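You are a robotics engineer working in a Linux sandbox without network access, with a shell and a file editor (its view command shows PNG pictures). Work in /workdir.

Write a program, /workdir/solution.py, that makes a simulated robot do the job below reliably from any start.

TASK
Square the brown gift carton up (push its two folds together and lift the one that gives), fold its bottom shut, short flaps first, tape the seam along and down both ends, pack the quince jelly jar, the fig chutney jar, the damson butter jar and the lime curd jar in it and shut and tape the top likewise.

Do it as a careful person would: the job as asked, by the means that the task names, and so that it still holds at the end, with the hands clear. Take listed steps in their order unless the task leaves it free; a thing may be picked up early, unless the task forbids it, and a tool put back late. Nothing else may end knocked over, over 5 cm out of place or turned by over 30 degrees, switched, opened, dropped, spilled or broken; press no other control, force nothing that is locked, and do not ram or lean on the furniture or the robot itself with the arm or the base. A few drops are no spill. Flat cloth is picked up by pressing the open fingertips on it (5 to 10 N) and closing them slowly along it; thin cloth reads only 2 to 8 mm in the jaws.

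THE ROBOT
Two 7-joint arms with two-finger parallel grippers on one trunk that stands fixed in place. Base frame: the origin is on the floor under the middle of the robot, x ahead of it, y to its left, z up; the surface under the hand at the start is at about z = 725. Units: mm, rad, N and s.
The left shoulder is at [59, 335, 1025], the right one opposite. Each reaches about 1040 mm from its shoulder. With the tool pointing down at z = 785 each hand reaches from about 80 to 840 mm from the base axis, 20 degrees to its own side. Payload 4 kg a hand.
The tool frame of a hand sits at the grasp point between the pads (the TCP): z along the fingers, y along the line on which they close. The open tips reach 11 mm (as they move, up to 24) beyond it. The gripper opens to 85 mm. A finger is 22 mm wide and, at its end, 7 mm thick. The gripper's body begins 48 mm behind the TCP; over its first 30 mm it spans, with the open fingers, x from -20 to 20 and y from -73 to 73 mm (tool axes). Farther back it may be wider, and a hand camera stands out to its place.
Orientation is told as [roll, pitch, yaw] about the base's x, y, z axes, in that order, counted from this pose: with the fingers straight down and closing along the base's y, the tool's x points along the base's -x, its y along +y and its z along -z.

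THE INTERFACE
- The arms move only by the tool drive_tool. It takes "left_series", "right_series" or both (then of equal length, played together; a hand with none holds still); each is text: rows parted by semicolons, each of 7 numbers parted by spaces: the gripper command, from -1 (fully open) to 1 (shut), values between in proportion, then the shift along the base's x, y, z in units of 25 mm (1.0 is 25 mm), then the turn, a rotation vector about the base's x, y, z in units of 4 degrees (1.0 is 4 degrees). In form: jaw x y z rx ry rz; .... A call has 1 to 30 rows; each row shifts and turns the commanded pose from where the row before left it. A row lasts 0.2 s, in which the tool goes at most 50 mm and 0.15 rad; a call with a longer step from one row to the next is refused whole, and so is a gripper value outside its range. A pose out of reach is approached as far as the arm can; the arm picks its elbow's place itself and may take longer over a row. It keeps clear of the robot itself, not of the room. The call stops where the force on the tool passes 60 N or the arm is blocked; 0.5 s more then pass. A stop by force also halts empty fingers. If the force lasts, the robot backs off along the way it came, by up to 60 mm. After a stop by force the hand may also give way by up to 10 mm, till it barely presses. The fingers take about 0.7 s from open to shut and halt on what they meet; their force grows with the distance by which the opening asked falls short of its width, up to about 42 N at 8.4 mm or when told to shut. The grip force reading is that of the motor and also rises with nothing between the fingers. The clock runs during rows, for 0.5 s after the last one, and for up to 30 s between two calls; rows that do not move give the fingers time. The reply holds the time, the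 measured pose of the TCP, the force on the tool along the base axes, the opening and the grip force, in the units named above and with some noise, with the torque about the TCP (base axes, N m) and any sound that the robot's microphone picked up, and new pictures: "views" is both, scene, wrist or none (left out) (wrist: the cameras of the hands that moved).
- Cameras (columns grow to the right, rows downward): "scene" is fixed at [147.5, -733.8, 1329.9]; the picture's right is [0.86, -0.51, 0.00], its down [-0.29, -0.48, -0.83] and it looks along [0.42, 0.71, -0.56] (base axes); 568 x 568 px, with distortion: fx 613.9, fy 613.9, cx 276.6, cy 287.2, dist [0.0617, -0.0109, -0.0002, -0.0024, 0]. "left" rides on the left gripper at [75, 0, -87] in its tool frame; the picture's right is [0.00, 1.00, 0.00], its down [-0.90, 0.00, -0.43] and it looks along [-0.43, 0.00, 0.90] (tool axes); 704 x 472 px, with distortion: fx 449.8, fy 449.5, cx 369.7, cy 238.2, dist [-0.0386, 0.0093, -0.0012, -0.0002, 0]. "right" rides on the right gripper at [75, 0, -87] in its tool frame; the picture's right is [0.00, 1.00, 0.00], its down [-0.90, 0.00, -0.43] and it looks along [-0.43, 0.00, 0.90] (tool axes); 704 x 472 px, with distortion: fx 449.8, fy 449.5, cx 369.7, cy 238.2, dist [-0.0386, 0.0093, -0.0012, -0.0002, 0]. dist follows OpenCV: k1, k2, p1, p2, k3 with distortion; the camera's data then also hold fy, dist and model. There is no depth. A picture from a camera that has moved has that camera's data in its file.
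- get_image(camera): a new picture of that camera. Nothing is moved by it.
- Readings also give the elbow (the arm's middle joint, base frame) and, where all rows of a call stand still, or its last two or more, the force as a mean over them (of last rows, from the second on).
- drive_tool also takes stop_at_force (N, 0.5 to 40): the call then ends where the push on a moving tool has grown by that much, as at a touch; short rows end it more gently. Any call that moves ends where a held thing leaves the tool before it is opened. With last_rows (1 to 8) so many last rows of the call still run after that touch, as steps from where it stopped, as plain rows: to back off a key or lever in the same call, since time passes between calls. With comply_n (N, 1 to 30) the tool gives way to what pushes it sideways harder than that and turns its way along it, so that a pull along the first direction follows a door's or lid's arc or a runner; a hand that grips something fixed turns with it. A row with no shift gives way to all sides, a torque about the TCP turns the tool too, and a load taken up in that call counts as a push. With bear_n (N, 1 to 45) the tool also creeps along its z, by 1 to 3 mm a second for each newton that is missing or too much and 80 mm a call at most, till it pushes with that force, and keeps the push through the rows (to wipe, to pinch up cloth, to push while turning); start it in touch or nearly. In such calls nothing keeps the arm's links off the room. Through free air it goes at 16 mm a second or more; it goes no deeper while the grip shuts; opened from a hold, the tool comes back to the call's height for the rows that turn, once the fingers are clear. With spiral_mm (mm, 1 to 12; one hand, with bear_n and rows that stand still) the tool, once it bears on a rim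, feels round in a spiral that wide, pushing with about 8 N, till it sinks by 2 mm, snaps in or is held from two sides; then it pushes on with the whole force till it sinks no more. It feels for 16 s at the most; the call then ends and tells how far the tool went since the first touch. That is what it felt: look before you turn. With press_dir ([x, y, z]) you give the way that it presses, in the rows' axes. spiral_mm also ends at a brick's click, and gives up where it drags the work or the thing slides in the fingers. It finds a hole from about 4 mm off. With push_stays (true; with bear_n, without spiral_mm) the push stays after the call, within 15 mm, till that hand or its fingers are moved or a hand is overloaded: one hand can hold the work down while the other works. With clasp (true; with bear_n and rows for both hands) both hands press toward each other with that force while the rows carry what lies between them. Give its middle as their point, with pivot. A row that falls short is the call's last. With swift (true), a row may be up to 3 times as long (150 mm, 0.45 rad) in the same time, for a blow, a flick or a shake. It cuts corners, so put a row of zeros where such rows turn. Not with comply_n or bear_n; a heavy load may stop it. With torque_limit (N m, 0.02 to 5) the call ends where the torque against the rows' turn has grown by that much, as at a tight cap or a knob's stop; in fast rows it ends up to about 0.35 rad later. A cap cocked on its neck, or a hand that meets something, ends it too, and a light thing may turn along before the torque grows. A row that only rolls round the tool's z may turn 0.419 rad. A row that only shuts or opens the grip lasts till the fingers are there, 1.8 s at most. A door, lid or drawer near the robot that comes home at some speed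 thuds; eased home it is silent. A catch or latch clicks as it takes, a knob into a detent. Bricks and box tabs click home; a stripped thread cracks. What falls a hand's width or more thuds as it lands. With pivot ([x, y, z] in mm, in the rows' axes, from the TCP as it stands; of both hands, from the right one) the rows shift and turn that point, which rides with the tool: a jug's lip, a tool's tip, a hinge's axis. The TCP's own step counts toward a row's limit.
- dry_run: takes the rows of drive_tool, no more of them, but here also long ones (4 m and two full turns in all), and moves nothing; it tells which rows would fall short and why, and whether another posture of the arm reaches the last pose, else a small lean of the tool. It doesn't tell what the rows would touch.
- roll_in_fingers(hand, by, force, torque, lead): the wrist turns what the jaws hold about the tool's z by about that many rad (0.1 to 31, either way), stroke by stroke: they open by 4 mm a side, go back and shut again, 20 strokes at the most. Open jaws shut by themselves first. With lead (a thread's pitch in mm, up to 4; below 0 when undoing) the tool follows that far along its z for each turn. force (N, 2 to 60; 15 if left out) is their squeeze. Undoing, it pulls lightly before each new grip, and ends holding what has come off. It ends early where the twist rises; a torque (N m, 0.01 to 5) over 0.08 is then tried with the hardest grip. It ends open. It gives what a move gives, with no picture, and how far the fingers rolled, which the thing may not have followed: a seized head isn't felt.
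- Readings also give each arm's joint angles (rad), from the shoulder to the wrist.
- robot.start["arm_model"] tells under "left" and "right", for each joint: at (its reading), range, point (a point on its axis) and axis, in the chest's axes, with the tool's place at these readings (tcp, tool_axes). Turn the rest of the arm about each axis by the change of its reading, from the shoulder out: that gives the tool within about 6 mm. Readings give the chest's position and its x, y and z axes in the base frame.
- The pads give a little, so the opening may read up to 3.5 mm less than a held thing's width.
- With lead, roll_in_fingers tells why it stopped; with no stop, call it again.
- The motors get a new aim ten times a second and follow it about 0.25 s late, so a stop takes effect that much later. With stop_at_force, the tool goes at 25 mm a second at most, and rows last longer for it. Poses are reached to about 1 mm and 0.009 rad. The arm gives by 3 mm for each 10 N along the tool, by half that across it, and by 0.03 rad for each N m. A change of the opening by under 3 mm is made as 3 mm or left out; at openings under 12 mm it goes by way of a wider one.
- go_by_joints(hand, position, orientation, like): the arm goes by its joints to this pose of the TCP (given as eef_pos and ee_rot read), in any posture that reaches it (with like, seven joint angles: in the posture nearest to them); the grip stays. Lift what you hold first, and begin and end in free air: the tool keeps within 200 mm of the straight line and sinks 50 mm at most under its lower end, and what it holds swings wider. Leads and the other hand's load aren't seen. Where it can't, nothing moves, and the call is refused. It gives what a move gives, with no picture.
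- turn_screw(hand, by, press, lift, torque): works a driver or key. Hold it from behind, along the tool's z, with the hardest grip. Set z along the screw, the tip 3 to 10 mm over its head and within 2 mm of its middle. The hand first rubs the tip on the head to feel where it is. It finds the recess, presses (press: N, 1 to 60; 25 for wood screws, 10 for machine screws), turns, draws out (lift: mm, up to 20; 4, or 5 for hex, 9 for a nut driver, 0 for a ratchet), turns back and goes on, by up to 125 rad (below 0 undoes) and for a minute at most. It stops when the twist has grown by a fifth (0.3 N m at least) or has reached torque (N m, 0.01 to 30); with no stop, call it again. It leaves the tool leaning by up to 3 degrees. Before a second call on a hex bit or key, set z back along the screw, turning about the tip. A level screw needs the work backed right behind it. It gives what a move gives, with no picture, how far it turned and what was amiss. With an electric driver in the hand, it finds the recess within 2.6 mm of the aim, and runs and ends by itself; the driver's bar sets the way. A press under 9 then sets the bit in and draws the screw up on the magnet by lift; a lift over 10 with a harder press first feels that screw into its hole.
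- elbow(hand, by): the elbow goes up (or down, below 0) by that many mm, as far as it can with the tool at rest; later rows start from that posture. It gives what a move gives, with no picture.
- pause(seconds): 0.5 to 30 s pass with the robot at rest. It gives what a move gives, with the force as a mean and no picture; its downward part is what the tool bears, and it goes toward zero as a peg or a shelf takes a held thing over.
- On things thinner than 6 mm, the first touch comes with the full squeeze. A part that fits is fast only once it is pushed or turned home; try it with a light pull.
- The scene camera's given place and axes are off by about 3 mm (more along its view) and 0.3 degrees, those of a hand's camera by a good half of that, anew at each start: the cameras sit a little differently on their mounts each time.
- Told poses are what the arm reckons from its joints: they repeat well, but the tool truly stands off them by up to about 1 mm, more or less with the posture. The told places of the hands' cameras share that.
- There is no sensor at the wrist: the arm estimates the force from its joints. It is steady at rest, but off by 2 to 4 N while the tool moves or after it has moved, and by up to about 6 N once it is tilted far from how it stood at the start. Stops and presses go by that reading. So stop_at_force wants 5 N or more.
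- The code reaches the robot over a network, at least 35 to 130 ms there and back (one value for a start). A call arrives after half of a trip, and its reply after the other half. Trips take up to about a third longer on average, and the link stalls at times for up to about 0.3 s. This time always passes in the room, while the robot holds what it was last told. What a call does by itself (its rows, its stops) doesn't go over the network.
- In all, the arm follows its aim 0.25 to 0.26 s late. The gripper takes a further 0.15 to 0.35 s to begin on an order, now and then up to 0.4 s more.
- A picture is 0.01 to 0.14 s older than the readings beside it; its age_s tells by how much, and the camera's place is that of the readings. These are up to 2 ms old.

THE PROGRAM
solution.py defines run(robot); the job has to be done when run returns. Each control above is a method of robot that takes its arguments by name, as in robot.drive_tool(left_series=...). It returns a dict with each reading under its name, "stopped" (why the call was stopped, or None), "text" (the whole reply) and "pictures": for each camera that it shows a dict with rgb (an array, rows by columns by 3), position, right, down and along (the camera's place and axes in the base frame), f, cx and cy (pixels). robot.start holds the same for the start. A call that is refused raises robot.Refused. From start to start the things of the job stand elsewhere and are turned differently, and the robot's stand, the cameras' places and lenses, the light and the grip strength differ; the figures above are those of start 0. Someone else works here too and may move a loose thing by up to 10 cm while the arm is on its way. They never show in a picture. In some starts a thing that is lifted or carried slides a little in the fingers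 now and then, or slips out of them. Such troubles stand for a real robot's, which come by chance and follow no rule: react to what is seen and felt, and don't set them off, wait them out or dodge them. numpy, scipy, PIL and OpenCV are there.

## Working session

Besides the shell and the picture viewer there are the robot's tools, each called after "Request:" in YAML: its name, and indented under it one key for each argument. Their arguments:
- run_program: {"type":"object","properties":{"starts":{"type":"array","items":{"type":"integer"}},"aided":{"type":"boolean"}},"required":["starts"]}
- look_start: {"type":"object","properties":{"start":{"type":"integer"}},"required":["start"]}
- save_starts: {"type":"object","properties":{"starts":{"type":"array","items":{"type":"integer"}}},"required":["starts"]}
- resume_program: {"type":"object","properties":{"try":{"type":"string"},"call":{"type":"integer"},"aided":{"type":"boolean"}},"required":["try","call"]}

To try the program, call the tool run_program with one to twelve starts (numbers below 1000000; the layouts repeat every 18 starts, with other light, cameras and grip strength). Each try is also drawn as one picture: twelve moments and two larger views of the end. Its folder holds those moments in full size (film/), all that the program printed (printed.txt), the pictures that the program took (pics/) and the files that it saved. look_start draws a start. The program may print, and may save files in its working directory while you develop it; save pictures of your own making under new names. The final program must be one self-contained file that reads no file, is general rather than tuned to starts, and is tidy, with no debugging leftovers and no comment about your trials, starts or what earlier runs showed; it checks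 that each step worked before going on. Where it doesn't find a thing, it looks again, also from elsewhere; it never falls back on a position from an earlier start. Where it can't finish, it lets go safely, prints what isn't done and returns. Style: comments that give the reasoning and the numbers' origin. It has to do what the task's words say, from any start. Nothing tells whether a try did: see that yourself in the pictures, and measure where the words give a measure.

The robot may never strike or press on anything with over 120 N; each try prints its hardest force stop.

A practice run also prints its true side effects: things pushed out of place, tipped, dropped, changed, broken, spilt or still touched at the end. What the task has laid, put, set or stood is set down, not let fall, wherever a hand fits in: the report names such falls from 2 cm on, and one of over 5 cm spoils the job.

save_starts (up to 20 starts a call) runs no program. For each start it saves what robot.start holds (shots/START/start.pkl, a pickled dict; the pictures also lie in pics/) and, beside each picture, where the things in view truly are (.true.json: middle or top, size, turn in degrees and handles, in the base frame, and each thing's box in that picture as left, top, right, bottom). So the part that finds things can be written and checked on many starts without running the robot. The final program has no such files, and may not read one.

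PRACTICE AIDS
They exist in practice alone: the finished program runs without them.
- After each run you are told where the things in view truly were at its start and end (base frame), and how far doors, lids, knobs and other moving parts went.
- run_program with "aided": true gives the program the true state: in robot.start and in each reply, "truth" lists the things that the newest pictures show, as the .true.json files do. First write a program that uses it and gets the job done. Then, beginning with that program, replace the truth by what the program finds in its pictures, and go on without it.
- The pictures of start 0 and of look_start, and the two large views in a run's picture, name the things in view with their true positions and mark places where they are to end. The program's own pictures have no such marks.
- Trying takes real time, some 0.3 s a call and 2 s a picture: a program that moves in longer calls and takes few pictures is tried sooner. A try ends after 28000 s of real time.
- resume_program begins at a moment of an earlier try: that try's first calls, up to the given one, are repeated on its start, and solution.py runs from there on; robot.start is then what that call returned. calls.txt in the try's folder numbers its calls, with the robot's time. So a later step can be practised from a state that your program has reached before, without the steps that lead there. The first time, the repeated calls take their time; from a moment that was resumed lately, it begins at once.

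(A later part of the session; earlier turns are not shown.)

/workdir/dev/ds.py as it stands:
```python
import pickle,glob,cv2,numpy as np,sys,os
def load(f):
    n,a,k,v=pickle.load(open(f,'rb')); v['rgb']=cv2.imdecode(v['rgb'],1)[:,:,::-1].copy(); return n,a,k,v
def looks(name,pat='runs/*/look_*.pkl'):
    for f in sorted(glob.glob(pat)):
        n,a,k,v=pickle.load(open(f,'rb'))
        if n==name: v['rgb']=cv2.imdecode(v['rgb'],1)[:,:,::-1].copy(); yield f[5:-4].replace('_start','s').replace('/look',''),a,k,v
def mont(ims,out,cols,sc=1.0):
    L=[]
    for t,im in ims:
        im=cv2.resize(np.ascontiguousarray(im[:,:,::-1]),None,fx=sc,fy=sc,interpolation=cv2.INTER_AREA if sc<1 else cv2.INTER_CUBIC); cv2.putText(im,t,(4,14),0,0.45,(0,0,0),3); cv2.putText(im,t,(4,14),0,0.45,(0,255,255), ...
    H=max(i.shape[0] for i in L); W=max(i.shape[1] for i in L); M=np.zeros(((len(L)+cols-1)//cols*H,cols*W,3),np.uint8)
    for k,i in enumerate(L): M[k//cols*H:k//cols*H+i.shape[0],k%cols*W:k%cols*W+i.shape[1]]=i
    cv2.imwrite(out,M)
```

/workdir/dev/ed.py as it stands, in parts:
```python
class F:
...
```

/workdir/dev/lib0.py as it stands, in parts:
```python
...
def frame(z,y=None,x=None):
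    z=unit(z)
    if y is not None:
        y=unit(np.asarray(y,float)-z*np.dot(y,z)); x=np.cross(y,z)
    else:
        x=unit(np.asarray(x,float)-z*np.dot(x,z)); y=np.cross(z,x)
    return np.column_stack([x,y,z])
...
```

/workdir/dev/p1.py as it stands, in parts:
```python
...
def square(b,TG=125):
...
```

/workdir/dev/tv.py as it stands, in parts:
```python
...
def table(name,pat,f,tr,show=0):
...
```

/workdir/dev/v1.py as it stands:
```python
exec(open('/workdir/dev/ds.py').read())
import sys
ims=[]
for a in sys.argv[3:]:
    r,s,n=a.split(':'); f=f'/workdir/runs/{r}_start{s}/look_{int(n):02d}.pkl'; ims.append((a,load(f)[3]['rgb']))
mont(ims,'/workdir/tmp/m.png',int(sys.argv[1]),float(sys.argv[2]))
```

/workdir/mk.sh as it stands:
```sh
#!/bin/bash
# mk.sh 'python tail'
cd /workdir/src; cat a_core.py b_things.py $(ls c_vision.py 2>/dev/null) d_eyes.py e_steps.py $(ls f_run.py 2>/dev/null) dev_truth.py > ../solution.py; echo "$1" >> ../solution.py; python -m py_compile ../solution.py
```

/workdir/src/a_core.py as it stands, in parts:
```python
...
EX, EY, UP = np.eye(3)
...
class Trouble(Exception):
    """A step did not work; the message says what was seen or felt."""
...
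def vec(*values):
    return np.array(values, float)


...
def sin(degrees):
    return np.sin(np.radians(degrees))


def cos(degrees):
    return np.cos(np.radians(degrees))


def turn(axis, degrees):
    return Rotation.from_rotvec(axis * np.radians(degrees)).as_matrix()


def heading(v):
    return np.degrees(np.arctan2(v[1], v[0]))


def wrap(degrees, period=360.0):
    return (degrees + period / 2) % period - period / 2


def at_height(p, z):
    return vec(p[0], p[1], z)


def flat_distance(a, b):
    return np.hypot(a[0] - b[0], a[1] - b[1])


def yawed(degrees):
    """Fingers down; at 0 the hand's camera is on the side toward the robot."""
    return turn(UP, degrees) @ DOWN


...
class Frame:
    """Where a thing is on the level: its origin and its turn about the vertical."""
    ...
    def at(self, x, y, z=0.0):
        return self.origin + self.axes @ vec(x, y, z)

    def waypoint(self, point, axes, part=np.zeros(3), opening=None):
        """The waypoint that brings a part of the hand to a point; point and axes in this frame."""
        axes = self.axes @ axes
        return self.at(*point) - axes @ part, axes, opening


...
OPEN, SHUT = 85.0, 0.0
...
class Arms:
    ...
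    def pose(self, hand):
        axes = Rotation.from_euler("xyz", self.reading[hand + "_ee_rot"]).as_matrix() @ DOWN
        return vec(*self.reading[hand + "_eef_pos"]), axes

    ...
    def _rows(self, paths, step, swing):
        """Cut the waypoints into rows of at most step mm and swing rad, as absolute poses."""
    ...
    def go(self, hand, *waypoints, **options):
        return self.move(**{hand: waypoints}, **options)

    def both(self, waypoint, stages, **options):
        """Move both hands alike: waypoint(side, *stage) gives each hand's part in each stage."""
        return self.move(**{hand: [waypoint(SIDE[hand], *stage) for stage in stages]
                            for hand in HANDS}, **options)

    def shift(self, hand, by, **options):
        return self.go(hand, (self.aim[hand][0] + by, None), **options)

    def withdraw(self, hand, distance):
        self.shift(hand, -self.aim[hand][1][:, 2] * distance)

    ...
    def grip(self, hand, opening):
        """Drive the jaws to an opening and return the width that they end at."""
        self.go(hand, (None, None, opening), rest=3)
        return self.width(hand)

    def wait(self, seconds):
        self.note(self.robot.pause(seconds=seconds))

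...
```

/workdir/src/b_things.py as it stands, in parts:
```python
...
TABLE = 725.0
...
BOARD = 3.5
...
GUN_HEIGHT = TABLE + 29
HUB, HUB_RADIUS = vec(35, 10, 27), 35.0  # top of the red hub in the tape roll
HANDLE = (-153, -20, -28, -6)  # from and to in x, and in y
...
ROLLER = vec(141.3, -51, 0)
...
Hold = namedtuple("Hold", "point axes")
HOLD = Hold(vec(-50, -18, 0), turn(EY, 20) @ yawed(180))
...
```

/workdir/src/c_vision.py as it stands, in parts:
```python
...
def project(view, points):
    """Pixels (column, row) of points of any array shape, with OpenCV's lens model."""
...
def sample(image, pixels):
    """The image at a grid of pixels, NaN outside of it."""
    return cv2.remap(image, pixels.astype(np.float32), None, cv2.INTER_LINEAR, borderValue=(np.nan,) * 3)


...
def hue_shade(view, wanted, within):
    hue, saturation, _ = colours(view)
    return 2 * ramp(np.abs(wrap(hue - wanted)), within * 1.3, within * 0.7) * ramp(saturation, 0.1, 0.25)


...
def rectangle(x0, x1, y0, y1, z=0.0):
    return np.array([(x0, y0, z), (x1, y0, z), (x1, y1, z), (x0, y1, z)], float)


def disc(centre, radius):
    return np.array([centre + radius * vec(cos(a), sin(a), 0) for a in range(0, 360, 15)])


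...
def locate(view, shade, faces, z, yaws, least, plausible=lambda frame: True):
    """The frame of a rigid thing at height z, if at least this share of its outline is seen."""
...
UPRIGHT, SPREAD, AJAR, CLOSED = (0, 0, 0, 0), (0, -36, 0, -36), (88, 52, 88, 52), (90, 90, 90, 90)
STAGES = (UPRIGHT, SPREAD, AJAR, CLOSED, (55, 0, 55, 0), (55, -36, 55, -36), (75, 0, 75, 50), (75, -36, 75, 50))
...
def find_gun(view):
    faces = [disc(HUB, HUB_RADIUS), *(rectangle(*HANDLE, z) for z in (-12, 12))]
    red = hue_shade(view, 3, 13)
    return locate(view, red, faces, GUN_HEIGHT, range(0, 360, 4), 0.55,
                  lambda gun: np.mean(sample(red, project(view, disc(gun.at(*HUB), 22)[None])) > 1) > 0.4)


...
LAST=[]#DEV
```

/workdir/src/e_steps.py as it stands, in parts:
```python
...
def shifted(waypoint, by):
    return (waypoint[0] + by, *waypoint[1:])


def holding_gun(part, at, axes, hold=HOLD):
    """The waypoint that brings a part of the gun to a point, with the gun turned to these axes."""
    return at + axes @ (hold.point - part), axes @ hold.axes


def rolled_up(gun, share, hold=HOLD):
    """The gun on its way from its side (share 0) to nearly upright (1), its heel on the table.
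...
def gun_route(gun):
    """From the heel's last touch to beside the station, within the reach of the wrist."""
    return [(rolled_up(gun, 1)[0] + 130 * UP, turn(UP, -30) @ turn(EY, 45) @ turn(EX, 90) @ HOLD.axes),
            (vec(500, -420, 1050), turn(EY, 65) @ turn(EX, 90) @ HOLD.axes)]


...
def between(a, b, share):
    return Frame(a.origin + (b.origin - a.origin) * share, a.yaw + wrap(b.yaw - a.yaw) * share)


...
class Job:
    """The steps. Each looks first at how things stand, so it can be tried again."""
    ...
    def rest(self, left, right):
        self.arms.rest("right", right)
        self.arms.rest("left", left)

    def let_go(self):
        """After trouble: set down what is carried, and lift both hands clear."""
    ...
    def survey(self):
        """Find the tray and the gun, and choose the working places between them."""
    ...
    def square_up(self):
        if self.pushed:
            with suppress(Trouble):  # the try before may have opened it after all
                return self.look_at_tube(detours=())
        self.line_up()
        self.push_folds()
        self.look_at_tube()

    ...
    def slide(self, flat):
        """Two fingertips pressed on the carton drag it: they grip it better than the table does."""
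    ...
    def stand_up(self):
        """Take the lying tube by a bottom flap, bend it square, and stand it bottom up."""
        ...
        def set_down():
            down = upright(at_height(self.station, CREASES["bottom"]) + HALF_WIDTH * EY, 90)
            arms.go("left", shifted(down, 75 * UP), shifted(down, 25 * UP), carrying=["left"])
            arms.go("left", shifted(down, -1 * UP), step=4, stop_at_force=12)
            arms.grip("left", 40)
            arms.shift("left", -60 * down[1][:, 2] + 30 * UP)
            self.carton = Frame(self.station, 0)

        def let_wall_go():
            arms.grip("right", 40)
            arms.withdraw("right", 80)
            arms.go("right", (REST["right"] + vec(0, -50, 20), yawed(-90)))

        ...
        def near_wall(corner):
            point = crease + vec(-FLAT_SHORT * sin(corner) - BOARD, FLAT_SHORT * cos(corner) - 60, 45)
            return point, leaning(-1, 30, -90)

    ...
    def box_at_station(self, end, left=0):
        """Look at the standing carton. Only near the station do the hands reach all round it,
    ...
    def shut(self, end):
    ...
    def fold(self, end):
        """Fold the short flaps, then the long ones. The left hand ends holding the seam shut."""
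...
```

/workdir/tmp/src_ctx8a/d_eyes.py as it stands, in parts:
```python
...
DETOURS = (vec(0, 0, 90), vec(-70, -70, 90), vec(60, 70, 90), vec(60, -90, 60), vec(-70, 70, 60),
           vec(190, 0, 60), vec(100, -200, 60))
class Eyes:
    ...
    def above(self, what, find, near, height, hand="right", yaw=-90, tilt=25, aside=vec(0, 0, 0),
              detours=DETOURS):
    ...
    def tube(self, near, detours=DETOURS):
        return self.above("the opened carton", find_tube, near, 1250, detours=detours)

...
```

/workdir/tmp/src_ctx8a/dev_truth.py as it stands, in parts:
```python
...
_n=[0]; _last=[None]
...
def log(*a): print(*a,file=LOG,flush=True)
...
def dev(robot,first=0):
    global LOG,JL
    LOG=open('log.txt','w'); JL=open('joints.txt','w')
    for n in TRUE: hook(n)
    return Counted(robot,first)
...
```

View /workdir/tmp/m.png

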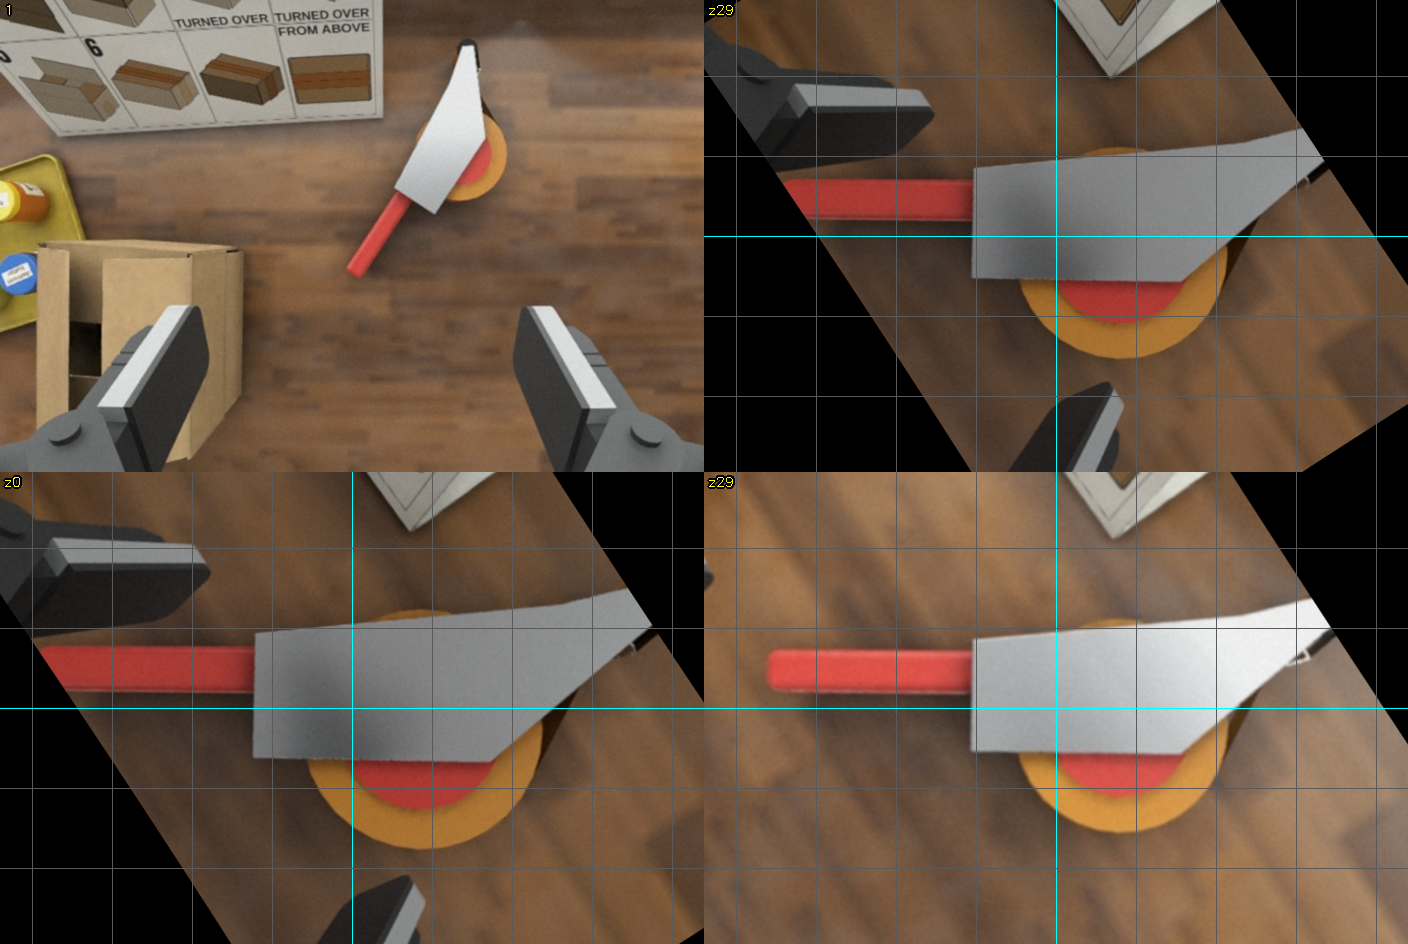

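```bash
cd /workdir; cp -r src tmp/src_ctx9a; cat dev/ed.py; cat > tmp/e6.py <<'E'
exec(open('/workdir/dev/ed.py').read())
r=F('b_things.py')
r('''HOLD = Hold(vec(-50, -18, 0), turn(EY, 20) @ yawed(180))
''','''HOLD = Hold(vec(-50, -18, 0), turn(EY, 20) @ yawed(180))
OVERTURNED = vec(1, -1, 1)  # fallen on its other side, it shows the mirror image of that outline
''')
r=F('c_vision.py')
r.between('def find_gun(view):','def find_slide','''def find_gun(view):
    """The gun's frame, and whether it is overturned: its steel plate then hides most of the hub."""
    red = hue_shade(view, 3, 13)
    hub = disc(HUB, HUB_RADIUS)
    handle = [rectangle(-153, -45, -28, -6, z) * OVERTURNED for z in (-18, 6)]

    def redness(gun, centre, radius):
        return np.mean(sample(red, project(view, disc(gun.at(*centre), radius)[None])) > 1)

    for overturned, faces, plausible in (
            (False, [hub, *(rectangle(*HANDLE, z) for z in (-12, 12))], lambda gun: redness(gun, HUB, 22) > 0.4),
            (True, [hub[hub[:, 1] > 15] * OVERTURNED, *handle],
             lambda gun: redness(gun, (35, -33, 27), 6) > 0.6 and redness(gun, (35, 0, 27), 12) < 0.2)):
        if gun := locate(view, red, faces, GUN_HEIGHT, range(0, 360, 4), 0.55, plausible):
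            gun.overturned = overturned
            return gun
    return None


''')
r=F('d_eyes.py')
r('''        return self.above("the tape gun", find_gun, near, height, yaw=yaw, tilt=15, aside=vec(25, 0, 0))
''','''        # From high up, three views cover all of the table over which the gun is ever carried.
        wide = [vec(x, y, 1290 - height) - at_height(near, 0) for x, y in ((560, -450), (620, -220), (560, -680))]
        return self.above("the tape gun", find_gun, near, height, yaw=yaw, tilt=15, aside=vec(25, 0, 0),
                          detours=[*wide, *DETOURS[:3]])
''')
r=F('e_steps.py')
r('''            arms.both(opened, np.linspace(before, stage, 5)[1:], step=8, rest=1)
            # As it grows narrower, it is eased to where the left elbow has room to take its flap.
            flat = self.carton = Frame(flat.origin - EY * np.clip(flat.origin[1] + 150, 0, 10), flat.yaw)
''','''            # While its spring holds it between the fingers, it is eased to where the left elbow
            # will have room for taking its flap.
            if stage[0] >= 100:
                flat = self.carton = Frame(flat.origin - EY * np.clip(flat.origin[1] + 140, 0, 20), flat.yaw)
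            arms.both(opened, np.linspace(before, stage, 5)[1:], step=8, rest=1)
''')
r.between('''        # The creases spring back by some 50 degrees''','''        arms.go("right", *map(near_wall, np.linspace(corner, 137''','''        self.put_down = lambda: (let_wall_go(), set_down())
        # Hanging, it takes the angle that its creases have kept: some 60 degrees.
        for corner in max(tube.corner, 60) - 4 + vec(0, 14, -14):
            point, slant = near_wall(corner)
            arms.go("right", (point - 80 * slant[:, 2], slant, 55))
            if not arms.go("right", (point, slant), stop_at_force=10) and 2 < arms.grip("right", SHUT) < 6:
                break
            arms.grip("right", 55)
            arms.withdraw("right", 80)
        else:
            raise Trouble("the right hand missed the flap")
        # The creases spring back by some 50 degrees, so they are bent that far beyond square.
''')
r('''    def shut(self, end):
        box = self.box_at_station(end)
''','''    def shut(self, end):
        self.tidy_gun()
        box = self.box_at_station(end)
''')
r('''            return self.tidy_gun()
''','''            return
''')
r.between('    def look_at_gun(self):','    def check_hold','''    # ---- the tape gun

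    def look_at_gun(self):
        self.arms.rest("right", -180)
        self.gun = self.eyes.gun(self.gun.origin)
        return self.gun

    def grip_gun(self, hold):
        """Shut the right hand on the handle of the gun just seen, and return the gun's frame."""
        arms = self.arms
        gun = self.gun = self.eyes.gun(self.gun.origin, height=980)
        take = gun.waypoint(*hold, opening=50)
        # The wrist turns the way that keeps it within its range of yaws.
        yaw = wrap(heading(-take[1][:, 0]) + 135) - 135
        arms.go("right", (at_height(take[0], 1000), yawed((yaw - 180) / 2)), (None, take[1], 50), shifted(take, 60 * UP))
        if arms.go("right", take, stop_at_force=15) or not 19 < arms.grip("right", SHUT) < 26:
            raise Trouble("the right hand missed the gun's handle")
        return gun

    def leave_gun(self):
        self.arms.grip("right", 50)
        self.arms.shift("right", 200 * UP)

    def tidy_gun(self):
        """A gun that has slipped out of the hand is slid back to its place, right side up."""
        place = self.gun_place
        # Between carton, leaflet and table's edge there is room here for its 310 mm to turn round.
        clearing = Frame((490, self.station[1] - 260, GUN_HEIGHT), 0)
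        for _ in range(7 if place else 0):
            gun = self.look_at_gun()
            goal = clearing if gun.overturned else place
            if flat_distance(gun.origin, goal.origin) > 20 or abs(wrap(gun.yaw - goal.yaw)) > 10:
                self.slide_gun(clearing, goal)
            elif gun.overturned:
                self.turn_gun_up()
            else:
                self.gun_place = None
                return
        if place:
            raise Trouble("the gun does not get back to its place")

    def slide_gun(self, clearing, goal):
        """Out from behind the carton, away from the leaflet, round in the clearing, and on."""
        gun = self.gun
        swing = np.clip(wrap(goal.yaw - gun.yaw), -90, 90)
        # Either way round, the jaws fit the handle: take the one that leaves the wrist most room.
        hold = Hold(vec(-70, 17 if gun.overturned else -17, 0), yawed(180 * (-45 < wrap(gun.yaw + swing / 2) < 135)))
        gun = self.grip_gun(hold)
        x, y = gun.origin[0], min(gun.origin[1], clearing.origin[1])
        route = [gun, Frame((x, y, GUN_HEIGHT), gun.yaw), Frame((clearing.origin[0], y, GUN_HEIGHT), gun.yaw),
                 Frame(clearing.origin, gun.yaw), Frame(clearing.origin, gun.yaw + swing)]
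        route += [goal] * int(abs(swing) < 90)
        self.arms.go("right", *(between(a, b, t).waypoint(*hold) for a, b in zip(route, route[1:])
                                for t in (0.25, 0.5, 0.75, 1)), step=12, swing=0.08)
        self.leave_gun()
        self.gun = route[-1]

    def turn_gun_up(self):
        """Roll the overturned gun over the rim of its tape, till it is a third past the balance.

        Let go, it then settles on its right side. The handle is raised and the hand is slanted
        toward its end, so that the wrist stays above the table.
        """
        arms, hold = self.arms, Hold(vec(-80, 17, -4), turn(EY, -35) @ yawed(180))
        gun = self.grip_gun(hold)
        middle = at_height(HUB, 0) * OVERTURNED
        for_shares = []
        for share in np.linspace(0, 1, 13)[1:]:
            axes = gun.axes @ turn(EY, 26 * share) @ turn(EX, 126 * share)
            height = TABLE + 52 * np.hypot(*axes[:2, 2]) + 27 * abs(axes[2, 2])
            for_shares.append(holding_gun(middle, at_height(gun.at(*middle), height), axes, hold))
        arms.go("right", *for_shares, swing=0.08)
        arms.grip("right", OPEN)
        arms.shift("right", gun.axes @ vec(-40, -90, 0), step=10)
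        arms.shift("right", 150 * UP)
        arms.go("right", (at_height(gun.origin, 1040), yawed(-180)))

    def take_gun(self):
        """Take the gun by its handle, roll it upright, and lift it."""
        self.look_at_gun()
        gun = self.gun_place = self.grip_gun(HOLD)
        # The gun still lies flat, so whatever this first picture shows is the camera's own error.
        self.hold, self.no_slide = HOLD, self.eyes.slide()
        self.put_down = self.put_gun_back
        self.arms.go("right", *(rolled_up(gun, share) for share in np.linspace(0, 1, 11)[1:]),
                     *gun_route(gun), swing=0.08, carrying=["right"])

''')
E
python tmp/e6.py; cat > dev/tail_gun.py <<'E'
def run(robot):
    job=Job(dev(robot,147)); job.station=vec(470,-216,TABLE); job.gun=job.gun_place=Frame((417,-553,GUN_HEIGHT),-2); job.carton=Frame((450,-215,892),0)
    job.rest(0,-180)
    job.tidy_gun()
E
./mk.sh "$(cat dev/tail_gun.py)"; cat > dev/tg2.py <<'E'
exec(open('/workdir/dev/ds.py').read()); exec(open('/workdir/src/a_core.py').read()); exec(open('/workdir/src/b_things.py').read()); exec(open('/workdir/src/c_vision.py').read())
for n in (1,2,3):
    LAST.clear(); g=find_gun(load(f'/workdir/runs/061_start123/look_0{n}.pkl')[3]); print(g and (g.origin.round(1),round(g.yaw,1),g.overturned),LAST)
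for n in range(20,28):
    LAST.clear(); g=find_gun(load(f'/workdir/runs/060_start123/look_{n}.pkl')[3]); print(g and (g.origin.round(1),round(g.yaw,1),g.overturned),LAST)
E
python dev/tg2.py
```

```text
class F:
    def __init__(s,f): s.f='/workdir/src/'+f; s.s=open(s.f).read()
    def __call__(s,a,b):
        assert s.s.count(a)==1,(s.s.count(a),a); s.s=s.s.replace(a,b); open(s.f,'w').write(s.s); return s
    def between(s,a,b,new):
        i=s.s.index(a); j=s.s.index(b,i) if b else len(s.s); s.s=s.s[:i]+new+s.s[j:]; open(s.f,'w').write(s.s); return s
(array([ 630.2, -526.4,  754. ]), np.float64(-33.2), True) [0.55, 0.55, 0.56, 0.56, 0.8]
(array([ 630.6, -526.4,  754. ]), np.float64(-33.0), True) [0.51, 0.51, 0.48, 0.49, 0.81]
(array([ 624. , -526.5,  754. ]), np.float64(-34.8), True) [0.45, 0.86, 0.69, 0.42, 0.59]
None [0.79, 0.31, 0.41, 0.28, 0.37, 0.71, 0.2, 0.0]
None [0.9, 0.44, 0.58, 0.29, 0.55, 0.95, 0.39, 0.25]
None [0.11, 0.14, 0.14, 0.12, 0.21, 0.12, 0.05, 0.17]
(array([ 630.1, -530.4,  754. ]), np.float64(-33.0), True) [0.64, 0.47, 0.61, 0.39, 0.84]
None [0.63, 0.74, 0.41, 0.4, 0.6, 0.85, 0.85, 0.31]
None [0.09, 0.11, 0.08, 0.0, 0.13, 0.08, 0.0, 0.0]
(array([ 630.5, -529.7,  754. ]), np.float64(-32.8), True) [0.45, 0.45, 0.45, 0.46, 0.8]
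(array([ 629.4, -531.7,  754. ]), np.float64(-32.8), True) [0.49, 0.39, 0.1, 0.35, 0.61]
```

```bash
cd /workdir; cat > tmp/e7.py <<'E'
exec(open('/workdir/dev/ed.py').read())
r=F('e_steps.py')
r('''        """Shut the right hand on the handle of the gun just seen, and return the gun's frame."""
        arms = self.arms
        gun = self.gun = self.eyes.gun(self.gun.origin, height=980)
        take = gun.waypoint(*hold, opening=50)
''','''        """Shut the right hand on the handle of the gun just seen."""
        arms, take = self.arms, self.gun.waypoint(*hold, opening=50)
''')
r('''            raise Trouble("the right hand missed the gun's handle")
        return gun
''','''            raise Trouble("the right hand missed the gun's handle")
''')
r('''        gun = self.grip_gun(hold)
        x, y =''','''        self.grip_gun(hold)
        x, y =''')
r('''        arms, hold = self.arms, Hold(vec(-80, 17, -4), turn(EY, -35) @ yawed(180))
        gun = self.grip_gun(hold)
        middle = at_height(HUB, 0) * OVERTURNED
        for_shares = []
''','''        arms, gun = self.arms, self.gun
        hold, middle = Hold(vec(-80, 17, -4), turn(EY, -35) @ yawed(180)), at_height(HUB, 0) * OVERTURNED

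        def rolled(share):
''')
r('''        for share in np.linspace(0, 1, 13)[1:]:
            axes = gun.axes @ turn(EY, 26 * share)''','''            axes = gun.axes @ turn(EY, 26 * share)''')
r('''            for_shares.append(holding_gun(middle, at_height(gun.at(*middle), height), axes, hold))
        arms.go("right", *for_shares, swing=0.08)
''','''            return holding_gun(middle, at_height(gun.at(*middle), height), axes, hold)

        self.grip_gun(hold)
        arms.go("right", *map(rolled, np.linspace(0, 1, 13)[1:]), swing=0.08)
''')
r('''        self.look_at_gun()
        gun = self.gun_place = self.grip_gun(HOLD)
''','''        gun = self.gun = self.gun_place = self.eyes.gun(self.look_at_gun().origin, height=980)
        self.grip_gun(HOLD)
''')
E
python tmp/e7.py; ./mk.sh "$(cat dev/tail_gun.py)"
```

```text
(no output)
```

Request:
resume_program:
  try: "060_start123"
  call: 147
  aided: true

```text
start 123: the program crashed; ended at 394 s after 20 calls; force stops 0; side effects: none; picture: runs/062_start123/film.png
truly, at the start (base frame, mm): brown gift carton middle [444.0, -229.0, 727.0], turned -91.0 degrees; quince jelly jar middle [600.0, -14.0, 760.0], turned 96.0 degrees; brown gift carton inside top [402.0, -228.0, 798.0], turned -91.0 degrees; fig chutney jar middle [574.0, 68.0, 760.0], turned 105.0 degrees; damson butter jar middle [514.0, -41.0, 760.0], turned 114.0 degrees; lime curd jar middle [488.0, 40.0, 760.0], turned 123.0 degrees; yellow jar tray middle [544.0, 13.0, 731.0], turned 108.0 degrees; brown gift carton back wall middle [441.0, -369.0, 736.0], turned to 178.0 degrees (shut 90.0, open 0.0); brown gift carton back bottom flap middle [357.0, -367.0, 736.0], turned to 0.0 degrees (shut 90.0,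 open 0.0); teal shorts middle [610.0, 363.0, 761.0], its own corners (two of the hem, then the upper outer ends) [[571.0, 315.0, 730.0], [681.0, 335.0, 730.0], [698.0, 312.0, 754.0], [568.0, 272.0, 734.0]], the middle of its top edge [696.0, 355.0, 774.0], 20% lying open; brown gift carton back top flap middle [524.0, -371.0, 736.0], turned to 0.0 degrees (shut 90.0, open 0.0); brown gift carton left wall middle [444.0, -204.0, 733.0], turned to 2.0 degrees (shut 90.0, open 0.0); brown gift carton front bottom flap middle [360.0, -227.0, 727.0], turned to 0.0 degrees (shut 90.0, open 0.0); brown gift carton left bottom flap middle [365.0, -202.0, 733.0], turned to 0.0 degrees (shut 90.0, open 0.0); shallow washing tub middle [620.0, 365.0, 743.0], turned 0.0 degrees; brown gift carton front top flap middle [528.0, -231.0, 727.0], turned to 0.0 degrees (shut 90.0, open 0.0)
truly, at the end (base frame, mm): brown gift carton middle [447.0, -286.0, 844.0], turned -1.0 degrees; quince jelly jar middle [600.0, -14.0, 760.0], turned 96.0 degrees; brown gift carton inside top [449.0, -214.0, 886.0], turned -1.0 degrees; fig chutney jar middle [574.0, 68.0, 760.0], turned 105.0 degrees; damson butter jar middle [514.0, -41.0, 760.0], turned 114.0 degrees; lime curd jar middle [488.0, 40.0, 760.0], turned 123.0 degrees; red tape gun middle [494.0, -475.0, 752.0], turned 0.0 degrees; brown gift carton front top flap middle [447.0, -286.0, 760.0], turned to 0.6 degrees (shut 90.0, open 0.0); brown gift carton front bottom flap middle [448.0, -258.0, 914.0], turned to 52.6 degrees (shut 90.0, open 0.0); brown gift carton left bottom flap middle [391.0, -215.0, 889.0], turned to 88.6 degrees (shut 90.0, open 0.0); brown gift carton left wall middle [355.0, -212.0, 844.0], turned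 to 87.5 degrees (shut 90.0, open 0.0); brown gift carton right bottom flap middle [513.0, -214.0, 889.0], turned to 88.6 degrees (shut 90.0, open 0.0); brown gift carton left top flap middle [355.0, -212.0, 764.0], turned to -0.0 degrees (shut 90.0, open 0.0); brown gift carton right wall middle [549.0, -216.0, 844.0], turned to 87.5 degrees (shut 90.0, open 0.0); brown gift carton back bottom flap middle [456.0, -171.0, 914.0], turned to 52.7 degrees (shut 90.0, open 0.0); brown gift carton right top flap middle [549.0, -216.0, 764.0], turned to -0.0 degrees (shut 90.0, open 0.0)
truly, parts that move: brown gift carton back wall turns from 90 (shut) to 0 (open) degrees: 178 at the start, 92.5 to 178 on the way, 92.5 at the end; brown gift carton back bottom flap turns from 90 (shut) to 0 (open) degrees: 0 at the start, 0 to 52.7 on the way, 52.7 at the end; brown gift carton back top flap turns from 90 (shut) to 0 (open) degrees: 0 at the start, 0 to 0 on the way, 0 at the end; brown gift carton left wall turns from 90 (shut) to 0 (open) degrees: 2 at the start, 2 to 87.5 on the way, 87.5 at the end; brown gift carton front bottom flap turns from 90 (shut) to 0 (open) degrees: 0 at the start, 0 to 52.6 on the way, 52.6 at the end; brown gift carton left bottom flap turns from 90 (shut) to 0 (open) degrees: 0 at the start, 0 to 88.6 on the way, 88.6 at the end; brown gift carton front top flap turns from 90 (shut) to 0 (open) degrees: 0 at the start, 0 to 0.6 on the way, 0.6 at the end; brown gift carton right bottom flap turns from 90 (shut) to 0 (open) degrees: 88.6 at the start, 88.6 to 88.6 on the way, 88.6 at the end
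Traceback (most recent call last):
  File "solution.py", line 1584, in run
    job.tidy_gun()
    ~~~~~~~~~~~~^^
  File "solution.py", line 1236, in tidy_gun
    self.turn_gun_up()
    ~~~~~~~~~~~~~~~~^^
  File "solution.py", line 1273, in turn_gun_up
    self.grip_gun(hold)
    ~~~~~~~~~~~~~^^^^^^
  File "solution.py", line 1217, in grip_gun
    arms.go("right", (at_height(take[0], 1000), yawed((yaw - 180) / 2)), (None, take[1], 50), shifted(take, 60 * UP))
    ~~~~~~~^^^^^^^^^^^^^^^^^^^^^^^^^^^^^^^^^^^^^^^^^^^^^^^^^^^^^^^^^^^^^^^^^^^^^^^^^^^^^^^^^^^^^^^^^^^^^^^^^^^^^^^^^^
  File "solution.py", line 230, in go
    return self.move(**{hand: waypoints}, **options)
           ~~~~~~~~~^^^^^^^^^^^^^^^^^^^^^^^^^^^^^^^^
  File "solution.py", line 226, in move
    raise OutOfReach(f"the {hand} hand did not get to its aim")
<run_path>.OutOfReach: the right hand did not get to its aim
```

```bash
cd /workdir; grep -v 'rest:8' runs/062_start123/log.txt | cut -c1-200 | sed 's/L([^R]*R/R/'; grep -v rest: runs/062_start123/joints.txt | awk '{print $1,$2,$4}' | grep turn_gun
```

```text
== ('rest', None) 147
== ('tidy_gun', None) 151
[152] 353 look_at_gun:1208 R*(480,-430,1080) F-1,1,2 w0.0 Ty0.17
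[153] 354 look_at_gun:1208 R*(480,-430,1080) F-0,1,2 w0.0 Ty0.17
[154] 356 look_at_gun:1209 R*(392,-554,1046) F0,-1,0 w85.0 Ty0.25
#1 find_gun None 0.85 0.32 0.44 0.35 0.41 0.79 0.22 0.0 true [632.0, -530.0, 752.0] -33.0 
[155] 359 look_at_gun:1209 R*(535,-450,1186) F-1,-0,1 w85.0 Ty-0.09
#2 find_gun [632.8, -529.9, 754.0] -33.7  0.54 0.56 0.56 0.55 0.78 
[156] 362 look_at_gun:1209 R*(608,-530,1046) F-2,0,1 w85.0 Ty-0.05
#3 find_gun [630.7, -526.2, 754.0] -33.0  0.51 0.51 0.5 0.5 0.79 ERR [-1.3, 3.8, 2.0] 0.0
[157] 367 grip_gun:1217 R*(581,-474,814) F0,-0,1 w50.0 Ty0.18
[158] 370 grip_gun:1218 R*(581,-474,754) F0,-0,0 w50.0 Ty0.12
[159] 372 grip_gun:1218 R*(581,-474,754) F0,0,-0 w22.0 Ty0.23
[160] 378 slide_gun:1254 R*(423,-450,754) F-0,0,1 w22.0 Ty0.54
[161] 380 slide_gun:1254 R*(420,-459,754) F0,1,-0 w22.0 Ty0.14
[162] 382 leave_gun:1222 R*(420,-459,754) F0,1,-0 w50.4 Ty0.1
[163] 384 leave_gun:1223 R*(420,-459,954) F-0,1,0 w50.4 Ty0.0
[164] 385 look_at_gun:1208 R*(480,-430,1080) F-0,-1,0 w50.4 Ty0.0
[165] 386 look_at_gun:1208 R*(480,-431,1080) F0,-1,0 w50.4 Ty0.04
[166] 387 look_at_gun:1209 R*(465,-475,1046) F-1,-1,1 w85.0 Ty0.05
#4 find_gun [491.8, -471.9, 754.0] 0.4  0.46 0.43 0.48 0.44 0.77 ERR [-2.2, 3.1, 2.0] 0.4
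[167] 394 grip_gun:1217 R*(412,-455,868) F-2,0,1 w50.4 Ty-0.06 right hand out of reach, approached as far as the arm can: row 11 (row 11: joint 4 at its end (1 is at the 
```

```bash
cd /workdir; cat > tmp/e8.py <<'E'
exec(open('/workdir/dev/ed.py').read())
r=F('e_steps.py')
r('''        clearing = Frame((490, self.station[1] - 260, GUN_HEIGHT), 0)
''','''        # At this yaw the wrist that turns it up is neither too near the shoulder nor too far.
        clearing = Frame((490, self.station[1] - 260, GUN_HEIGHT), 27)
''')
E
python tmp/e8.py; ./mk.sh "$(cat dev/tail_gun.py)"; cat > dev/lg.sh <<'E'
#!/bin/bash
# lg.sh RUN HAND(R|L) : short log
if [ "$2" = L ]; then grep -vE 'rest:[0-9]' /workdir/runs/$1*/log.txt | sed -E 's/ R\*?\([^T]*Ty[-0-9.]*//' ; else grep -vE 'rest:[0-9]' /workdir/runs/$1*/log.txt | sed -E 's/L\*?\([^R]*R/R/'; fi | cut -c1-${3:-170}
E
chmod +x dev/lg.sh
```

```text
(no output)
```

Request:
resume_program:
  try: "060_start123"
  call: 147
  aided: true

```text
start 123: the program ran to its end; ended at 466 s after 44 calls; force stops 0; side effects: none; picture: runs/063_start123/film.png
truly, at the start (base frame, mm): brown gift carton middle [444.0, -229.0, 727.0], turned -91.0 degrees; quince jelly jar middle [600.0, -14.0, 760.0], turned 96.0 degrees; brown gift carton inside top [402.0, -228.0, 798.0], turned -91.0 degrees; fig chutney jar middle [574.0, 68.0, 760.0], turned 105.0 degrees; damson butter jar middle [514.0, -41.0, 760.0], turned 114.0 degrees; lime curd jar middle [488.0, 40.0, 760.0], turned 123.0 degrees; yellow jar tray middle [544.0, 13.0, 731.0], turned 108.0 degrees; brown gift carton back wall middle [441.0, -369.0, 736.0], turned to 178.0 degrees (shut 90.0, open 0.0); brown gift carton back bottom flap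 middle [357.0, -367.0, 736.0], turned to 0.0 degrees (shut 90.0, open 0.0); teal shorts middle [610.0, 363.0, 761.0], its own corners (two of the hem, then the upper outer ends) [[571.0, 315.0, 730.0], [681.0, 335.0, 730.0], [698.0, 312.0, 754.0], [568.0, 272.0, 734.0]], the middle of its top edge [696.0, 355.0, 774.0], 20% lying open; brown gift carton back top flap middle [524.0, -371.0, 736.0], turned to 0.0 degrees (shut 90.0, open 0.0); brown gift carton left wall middle [444.0, -204.0, 733.0], turned to 2.0 degrees (shut 90.0, open 0.0); brown gift carton front bottom flap middle [360.0, -227.0, 727.0], turned to 0.0 degrees (shut 90.0, open 0.0); brown gift carton left bottom flap middle [365.0, -202.0, 733.0], turned to 0.0 degrees (shut 90.0, open 0.0); shallow washing tub middle [620.0, 365.0, 743.0], turned 0.0 degrees; brown gift carton front top flap middle [528.0, -231.0, 727.0], turned to 0.0 degrees (shut 90.0, open 0.0)
truly, at the end (base frame, mm): brown gift carton middle [447.0, -286.0, 844.0], turned -1.0 degrees; quince jelly jar middle [600.0, -14.0, 760.0], turned 96.0 degrees; brown gift carton inside top [449.0, -214.0, 886.0], turned -1.0 degrees; fig chutney jar middle [574.0, 68.0, 760.0], turned 105.0 degrees; damson butter jar middle [514.0, -41.0, 760.0], turned 114.0 degrees; lime curd jar middle [488.0, 40.0, 760.0], turned 123.0 degrees; red tape gun middle [414.0, -552.0, 754.0], turned -2.0 degrees; brown gift carton front bottom flap middle [448.0, -258.0, 914.0], turned to 52.6 degrees (shut 90.0, open 0.0); brown gift carton back bottom flap middle [456.0, -171.0, 914.0], turned to 52.7 degrees (shut 90.0, open 0.0); brown gift carton left bottom flap middle [391.0, -215.0, 889.0], turned to 88.6 degrees (shut 90.0, open 0.0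); brown gift carton back wall middle [456.0, -143.0, 844.0], turned to 92.5 degrees (shut 90.0, open 0.0); yellow jar tray middle [544.0, 13.0, 731.0], turned 108.0 degrees; brown gift carton right bottom flap middle [513.0, -214.0, 889.0], turned to 88.6 degrees (shut 90.0, open 0.0); brown gift carton front top flap middle [447.0, -286.0, 760.0], turned to 0.6 degrees (shut 90.0, open 0.0); brown gift carton left wall middle [355.0, -212.0, 844.0], turned to 87.5 degrees (shut 90.0, open 0.0); brown gift carton right wall middle [549.0, -216.0, 844.0], turned to 87.5 degrees (shut 90.0, open 0.0)
truly, parts that move: brown gift carton back wall turns from 90 (shut) to 0 (open) degrees: 178 at the start, 92.5 to 178 on the way, 92.5 at the end; brown gift carton back bottom flap turns from 90 (shut) to 0 (open) degrees: 0 at the start, 0 to 52.7 on the way, 52.7 at the end; brown gift carton back top flap turns from 90 (shut) to 0 (open) degrees: 0 at the start, 0 to 0 on the way, 0 at the end; brown gift carton left wall turns from 90 (shut) to 0 (open) degrees: 2 at the start, 2 to 87.5 on the way, 87.5 at the end; brown gift carton front bottom flap turns from 90 (shut) to 0 (open) degrees: 0 at the start, 0 to 52.6 on the way, 52.6 at the end; brown gift carton left bottom flap turns from 90 (shut) to 0 (open) degrees: 0 at the start, 0 to 88.6 on the way, 88.6 at the end; brown gift carton front top flap turns from 90 (shut) to 0 (open) degrees: 0 at the start, 0 to 0.6 on the way, 0.6 at the end; brown gift carton right bottom flap turns from 90 (shut) to 0 (open) degrees: 88.6 at the start, 88.6 to 88.6 on the way, 88.6 at the end
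```

```bash
cd /workdir; dev/lg.sh 063 R | tail -n +19; grep -v rest: runs/063_start123/joints.txt | awk '{print $1,$2,$4}' | grep turn_gun
```

```text
[165] 390 look_at_gun:1208 R*(480,-431,1080) F-1,-0,1 w50.4 Ty-0.14
[166] 392 look_at_gun:1209 R*(465,-475,1046) F-0,1,0 w85.0 Ty0.21
#4 find_gun None 0.44 0.44 0.43 0.44 0.45 0.59 0.4 0.44 true [493.0, -473.0, 752.0] 27.0 
[167] 396 look_at_gun:1209 R*(535,-448,1187) F-0,-1,-1 w85.0 Ty0.13
#5 find_gun [490.4, -468.5, 754.0] 27.8  0.49 0.49 0.48 0.47 0.79 ERR [-2.6, 4.5, 2.0] 0.8
[168] 398 look_at_gun:1209 R*(466,-467,1047) F1,-2,-0 w85.0 Ty0.25
#6 find_gun [490.4, -469.2, 754.0] 27.8  0.43 0.42 0.43 0.43 0.74 ERR [-2.6, 3.8, 2.0] 0.8
[169] 404 grip_gun:1217 R*(412,-490,810) F-2,0,1 w50.4 Ty0.08
[170] 407 grip_gun:1218 R*(412,-491,751) F-1,0,0 w50.4 Ty0.22
[171] 410 grip_gun:1218 R*(412,-490,751) F0,-1,1 w22.0 Ty0.13
[172] 416 turn_gun_up:1275 R*(442,-508,850) F2,0,-1 w22.0 Ty0.26
[173] 418 turn_gun_up:1275 R*(451,-515,856) F1,0,-1 w22.0 Ty0.1
[174] 421 turn_gun_up:1276 R*(451,-515,857) F-0,0,-1 w85.0 Ty0.22
[175] 425 turn_gun_up:1277 R*(458,-613,856) F2,1,-2 w85.0 Ty0.25
[176] 427 turn_gun_up:1278 R*(458,-613,1005) F2,1,-0 w85.0 Ty0.34
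[177] 430 turn_gun_up:1279 R*(492,-468,1040) F0,-1,-1 w85.0 Ty0.13
[178] 432 look_at_gun:1208 R*(482,-428,1080) F0,-0,-0 w85.0 Ty0.0
[179] 433 look_at_gun:1208 R*(480,-430,1079) F-0,1,0 w85.0 Ty-0.11
[180] 434 look_at_gun:1209 R*(465,-469,1047) F-1,-0,1 w85.0 Ty0.17
#7 find_gun [557.7, -576.0, 754.0] 59.2  0.91 ERR [-1.3, 4.0, 0.0] 0.2
[181] 437 look_at_gun:1209 R*(533,-576,1048) F-2,1,-0 w85.0 Ty-0.16
#8 find_gun [558.4, -576.9, 754.0] 58.9  0.94 ERR [-0.6, 3.1, 0.0] -0.1
[182] 441 grip_gun:1217 R*(536,-645,815) F1,0,-0 w50.4 Ty0.28
[183] 444 grip_gun:1218 R*(536,-645,755) F-1,-1,1 w50.4 Ty0.09
[184] 446 grip_gun:1218 R*(536,-645,756) F-1,-2,1 w22.0 Ty0.2
[185] 453 slide_gun:1255 R*(443,-530,756) F-1,-1,5 w22.0 Ty0.09
[186] 458 slide_gun:1255 R*(346,-567,756) F-1,-1,0 w22.0 Ty0.39
[187] 460 leave_gun:1222 R*(346,-567,755) F-1,-1,0 w50.0 Ty0.19
[188] 461 leave_gun:1223 R*(345,-567,956) F-0,-1,0 w50.0 Ty0.06
[189] 463 look_at_gun:1208 R*(480,-430,1081) F1,-1,-1 w50.0 Ty0.31
[190] 464 look_at_gun:1208 R*(480,-430,1081) F0,-1,-0 w50.0 Ty0.15
[191] 466 look_at_gun:1209 R*(392,-553,1046) F0,0,0 w85.0 Ty0.01
#9 find_gun [413.6, -550.0, 754.0] -2.2  0.96 ERR [-0.4, 2.0, 0.0] -0.2
172 turn_gun_up:1275 -82,96,-65,68,-1,93,-0
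173 turn_gun_up:1275 -86,101,-62,71,-11,89,-12
174 turn_gun_up:1276 -86,101,-62,71,-11,89,-12
175 turn_gun_up:1277 -80,102,-63,44,-14,109,-16
176 turn_gun_up:1278 -84,89,-68,56,-20,103,-26
177 turn_gun_up:1279 -56,36,-69,81,33,85,-11
```

```bash
cd /workdir; python dev/v1.py 2 0.7 063:123:4 063:123:6
```

```text
(no output)
```

View /workdir/tmp/m.png

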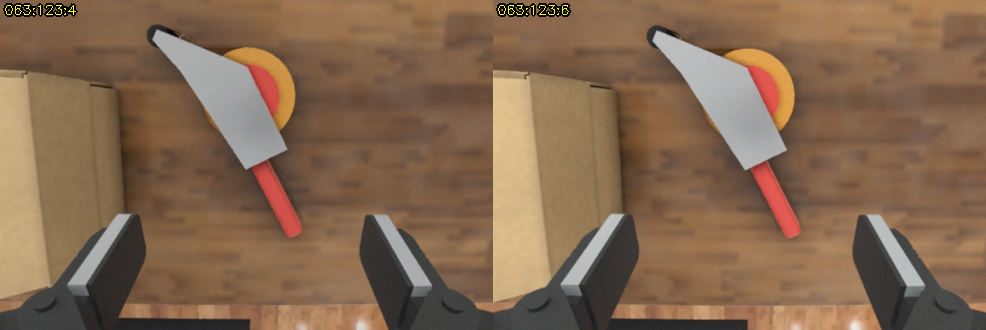

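```bash
cd /workdir; cat > tmp/e9.py <<'E'
exec(open('/workdir/dev/ed.py').read())
r=F('c_vision.py')
r.between('def find_gun(view):','def find_slide','''def find_gun(view):
    """The gun's frame, and whether it is overturned: its steel plate then hides most of the hub."""
    red = hue_shade(view, 3, 13)

    def redness(gun, centre, radius):
        return np.mean(sample(red, project(view, disc(gun.at(*centre), radius)[None])) > 1)

    right_side = [disc(HUB, HUB_RADIUS), *(rectangle(*HANDLE, z) for z in (-12, 12))]
    other_side = [np.array([(33 + 34 * cos(a), -9 - 34 * sin(a), 25) for a in range(24, 157, 12)]),
                  *(rectangle(-153, -43, 6, 28, z) for z in (-18, 6))]
    if gun := locate(view, red, right_side, GUN_HEIGHT, range(0, 360, 4), 0.55,
                     lambda gun: redness(gun, HUB, 22) > 0.4):
        gun.overturned = False
    elif gun := locate(view, red, other_side, GUN_HEIGHT, range(0, 360, 2), 0.55,
                       lambda gun: redness(gun, (33, -32, 25), 6) > 0.6 > redness(gun, (33, 0, 25), 12)):
        gun.overturned = True
    return gun


''')
r=F('b_things.py')
r('''OVERTURNED = vec(1, -1, 1)  # fallen on its other side, it shows the mirror image of that outline
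''','')
r=F('e_steps.py')
r('''        hold, middle = Hold(vec(-80, 17, -4), turn(EY, -35) @ yawed(180)), at_height(HUB, 0) * OVERTURNED
''','''        hold, middle = Hold(vec(-80, 17, -4), turn(EY, -35) @ yawed(180)), HUB * (1, -1, 0)
''')
E
python tmp/e9.py; cat > dev/tg2.py <<'E'
exec(open('/workdir/dev/ds.py').read()); exec(open('/workdir/src/a_core.py').read()); exec(open('/workdir/src/b_things.py').read()); exec(open('/workdir/src/c_vision.py').read())
import time
for a in sys.argv[1:]:
    r,s,n=a.split(':'); v=load(f'/workdir/runs/{r}_start{s}/look_{int(n):02d}.pkl')[3]
    LAST.clear(); t=time.time(); g=find_gun(v); print(a,g and (g.origin.round(1),round(float(g.yaw),1),g.overturned),LAST,round(time.time()-t,1))
E
python dev/tg2.py 061:123:{1,2,3} 063:123:{1,2,3,4,5,6} 060:123:{23,24,26,27}
```

```text
061:123:1 (array([ 631.3, -528.9,  754. ]), -33.9, True) [0.55, 0.55, 0.56, 0.56, 0.99] 1.9
061:123:2 (array([ 631.7, -529.5,  754. ]), -34.0, True) [0.51, 0.51, 0.48, 0.49, 0.91] 2.1
061:123:3 (array([ 631.7, -529.4,  754. ]), -34.0, True) [0.45, 0.86, 0.69, 0.42, 0.89] 3.0
063:123:1 None [0.85, 0.32, 0.44, 0.35, 0.45, 0.79, 0.25, 0.81] 2.2
063:123:2 (array([ 631.8, -529.5,  754. ]), -33.9, True) [0.55, 0.55, 0.56, 0.55, 0.99] 1.8
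063:123:3 (array([ 631.6, -528.9,  754. ]), -34.0, True) [0.51, 0.51, 0.5, 0.5, 0.91] 2.1
063:123:4 (array([ 493.4, -469.8,  754. ]), 26.9, True) [0.44, 0.44, 0.43, 0.44, 0.91] 2.1
063:123:5 (array([ 493.7, -469.2,  754. ]), 26.9, True) [0.49, 0.49, 0.48, 0.47, 0.89] 1.9
063:123:6 (array([ 493.4, -469.8,  754. ]), 26.8, True) [0.43, 0.42, 0.43, 0.43, 0.9] 2.1
060:123:23 (array([ 630.2, -531.6,  754. ]), -33.6, True) [0.64, 0.47, 0.61, 0.39, 0.93] 1.9
060:123:24 None [0.63, 0.74, 0.41, 0.4, 0.65, 0.96, 0.96, 0.34] 2.0
060:123:26 (array([ 631.6, -532.2,  754. ]), -33.6, True) [0.45, 0.45, 0.45, 0.46, 0.92] 2.0
060:123:27 (array([ 631.6, -532. ,  754. ]), -32.5, True) [0.49, 0.39, 0.1, 0.35, 0.78] 2.1
```

```bash
cd /workdir; cat > dev/tail_gdrop.py <<'E'
import random
def run(robot):
    job=Job(dev(robot)); a=job.arms; random.seed(int(robot.start['left_eef_pos'][0]*10)+SEED)
    job.survey(); job.square_up(); job.stand_up(); job.box_at_station('bottom'); job.stages=STAGES; job.fold('bottom'); job.let_go(); job.stages=[AJAR]
    home=None
    for i in range(7):
        job.box_at_station('bottom')
        gun=job.gun=job.eyes.gun(job.look_at_gun().origin,height=980); home=job.gun_place=home or gun
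        job.grip_gun(HOLD); top=Frame(job.carton.at(0,0,BOARD/2),job.carton.yaw)
        roller=lambda x,z,p: holding_gun(ROLLER,top.at(x,0,z),top.axes@turn(EY,p)@turn(EX,90))
        start=roller(130,60,100)
        rows=a._rows({'right':[*(rolled_up(gun,s) for s in np.linspace(0,1,11)[1:]),*gun_route(gun)]},40,0.08); n1=len(rows)
        aim=a.aim['right']; a.aim['right']=rows[-1]['right'][:2]
        rows+=a._rows({'right':[shifted(start,-100*EY),start,roller(130,-43,104)]},40,0.14); a.aim['right']=aim
        k=random.randint(22,len(rows)-3)
        with suppress(Trouble): a.go('right',*[(*r['right'][:2],0 if j<k else 27) for j,r in enumerate(rows[:k+5])],carrying=['right'])
        a.wait(1); p=a.pose('right')[0].round(); job.let_go(); n=_n[0]; said=[]
        for attempt in range(3):
            try: job.tidy_gun(); break
            except Trouble as t: said.append(str(t)[:50]); job.let_go()
        g=next((t for m in range(n+1,_n[0]+1) if (t:=pickle.load(open(f'look_{m:02d}.pkl','rb'))[3]['truth'].get('red tape gun'))),None)
        log('DROP',i,f'row {k}/{n1}/{len(rows)} hand',p.tolist(),'looks',n+1,_n[0],g and (g['centre'],g['yaw'],g.get('tilt')),said,'OK' if job.gun_place is None else 'FAIL')
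        if job.gun_place: return
E
./mk.sh "SEED=0
$(cat dev/tail_gdrop.py)"
```

```text
(no output)
```

Request:
run_program:
  starts: [31,2,121,123,126,127]
  aided: true

```text
start 31: the simulator could not run this start; take another

start 2: the simulator could not run this start; take another

start 121: the simulator could not run this start; take another

start 123: the simulator could not run this start; take another

start 126: the simulator could not run this start; take another

start 127: the simulator could not run this start; take another
```

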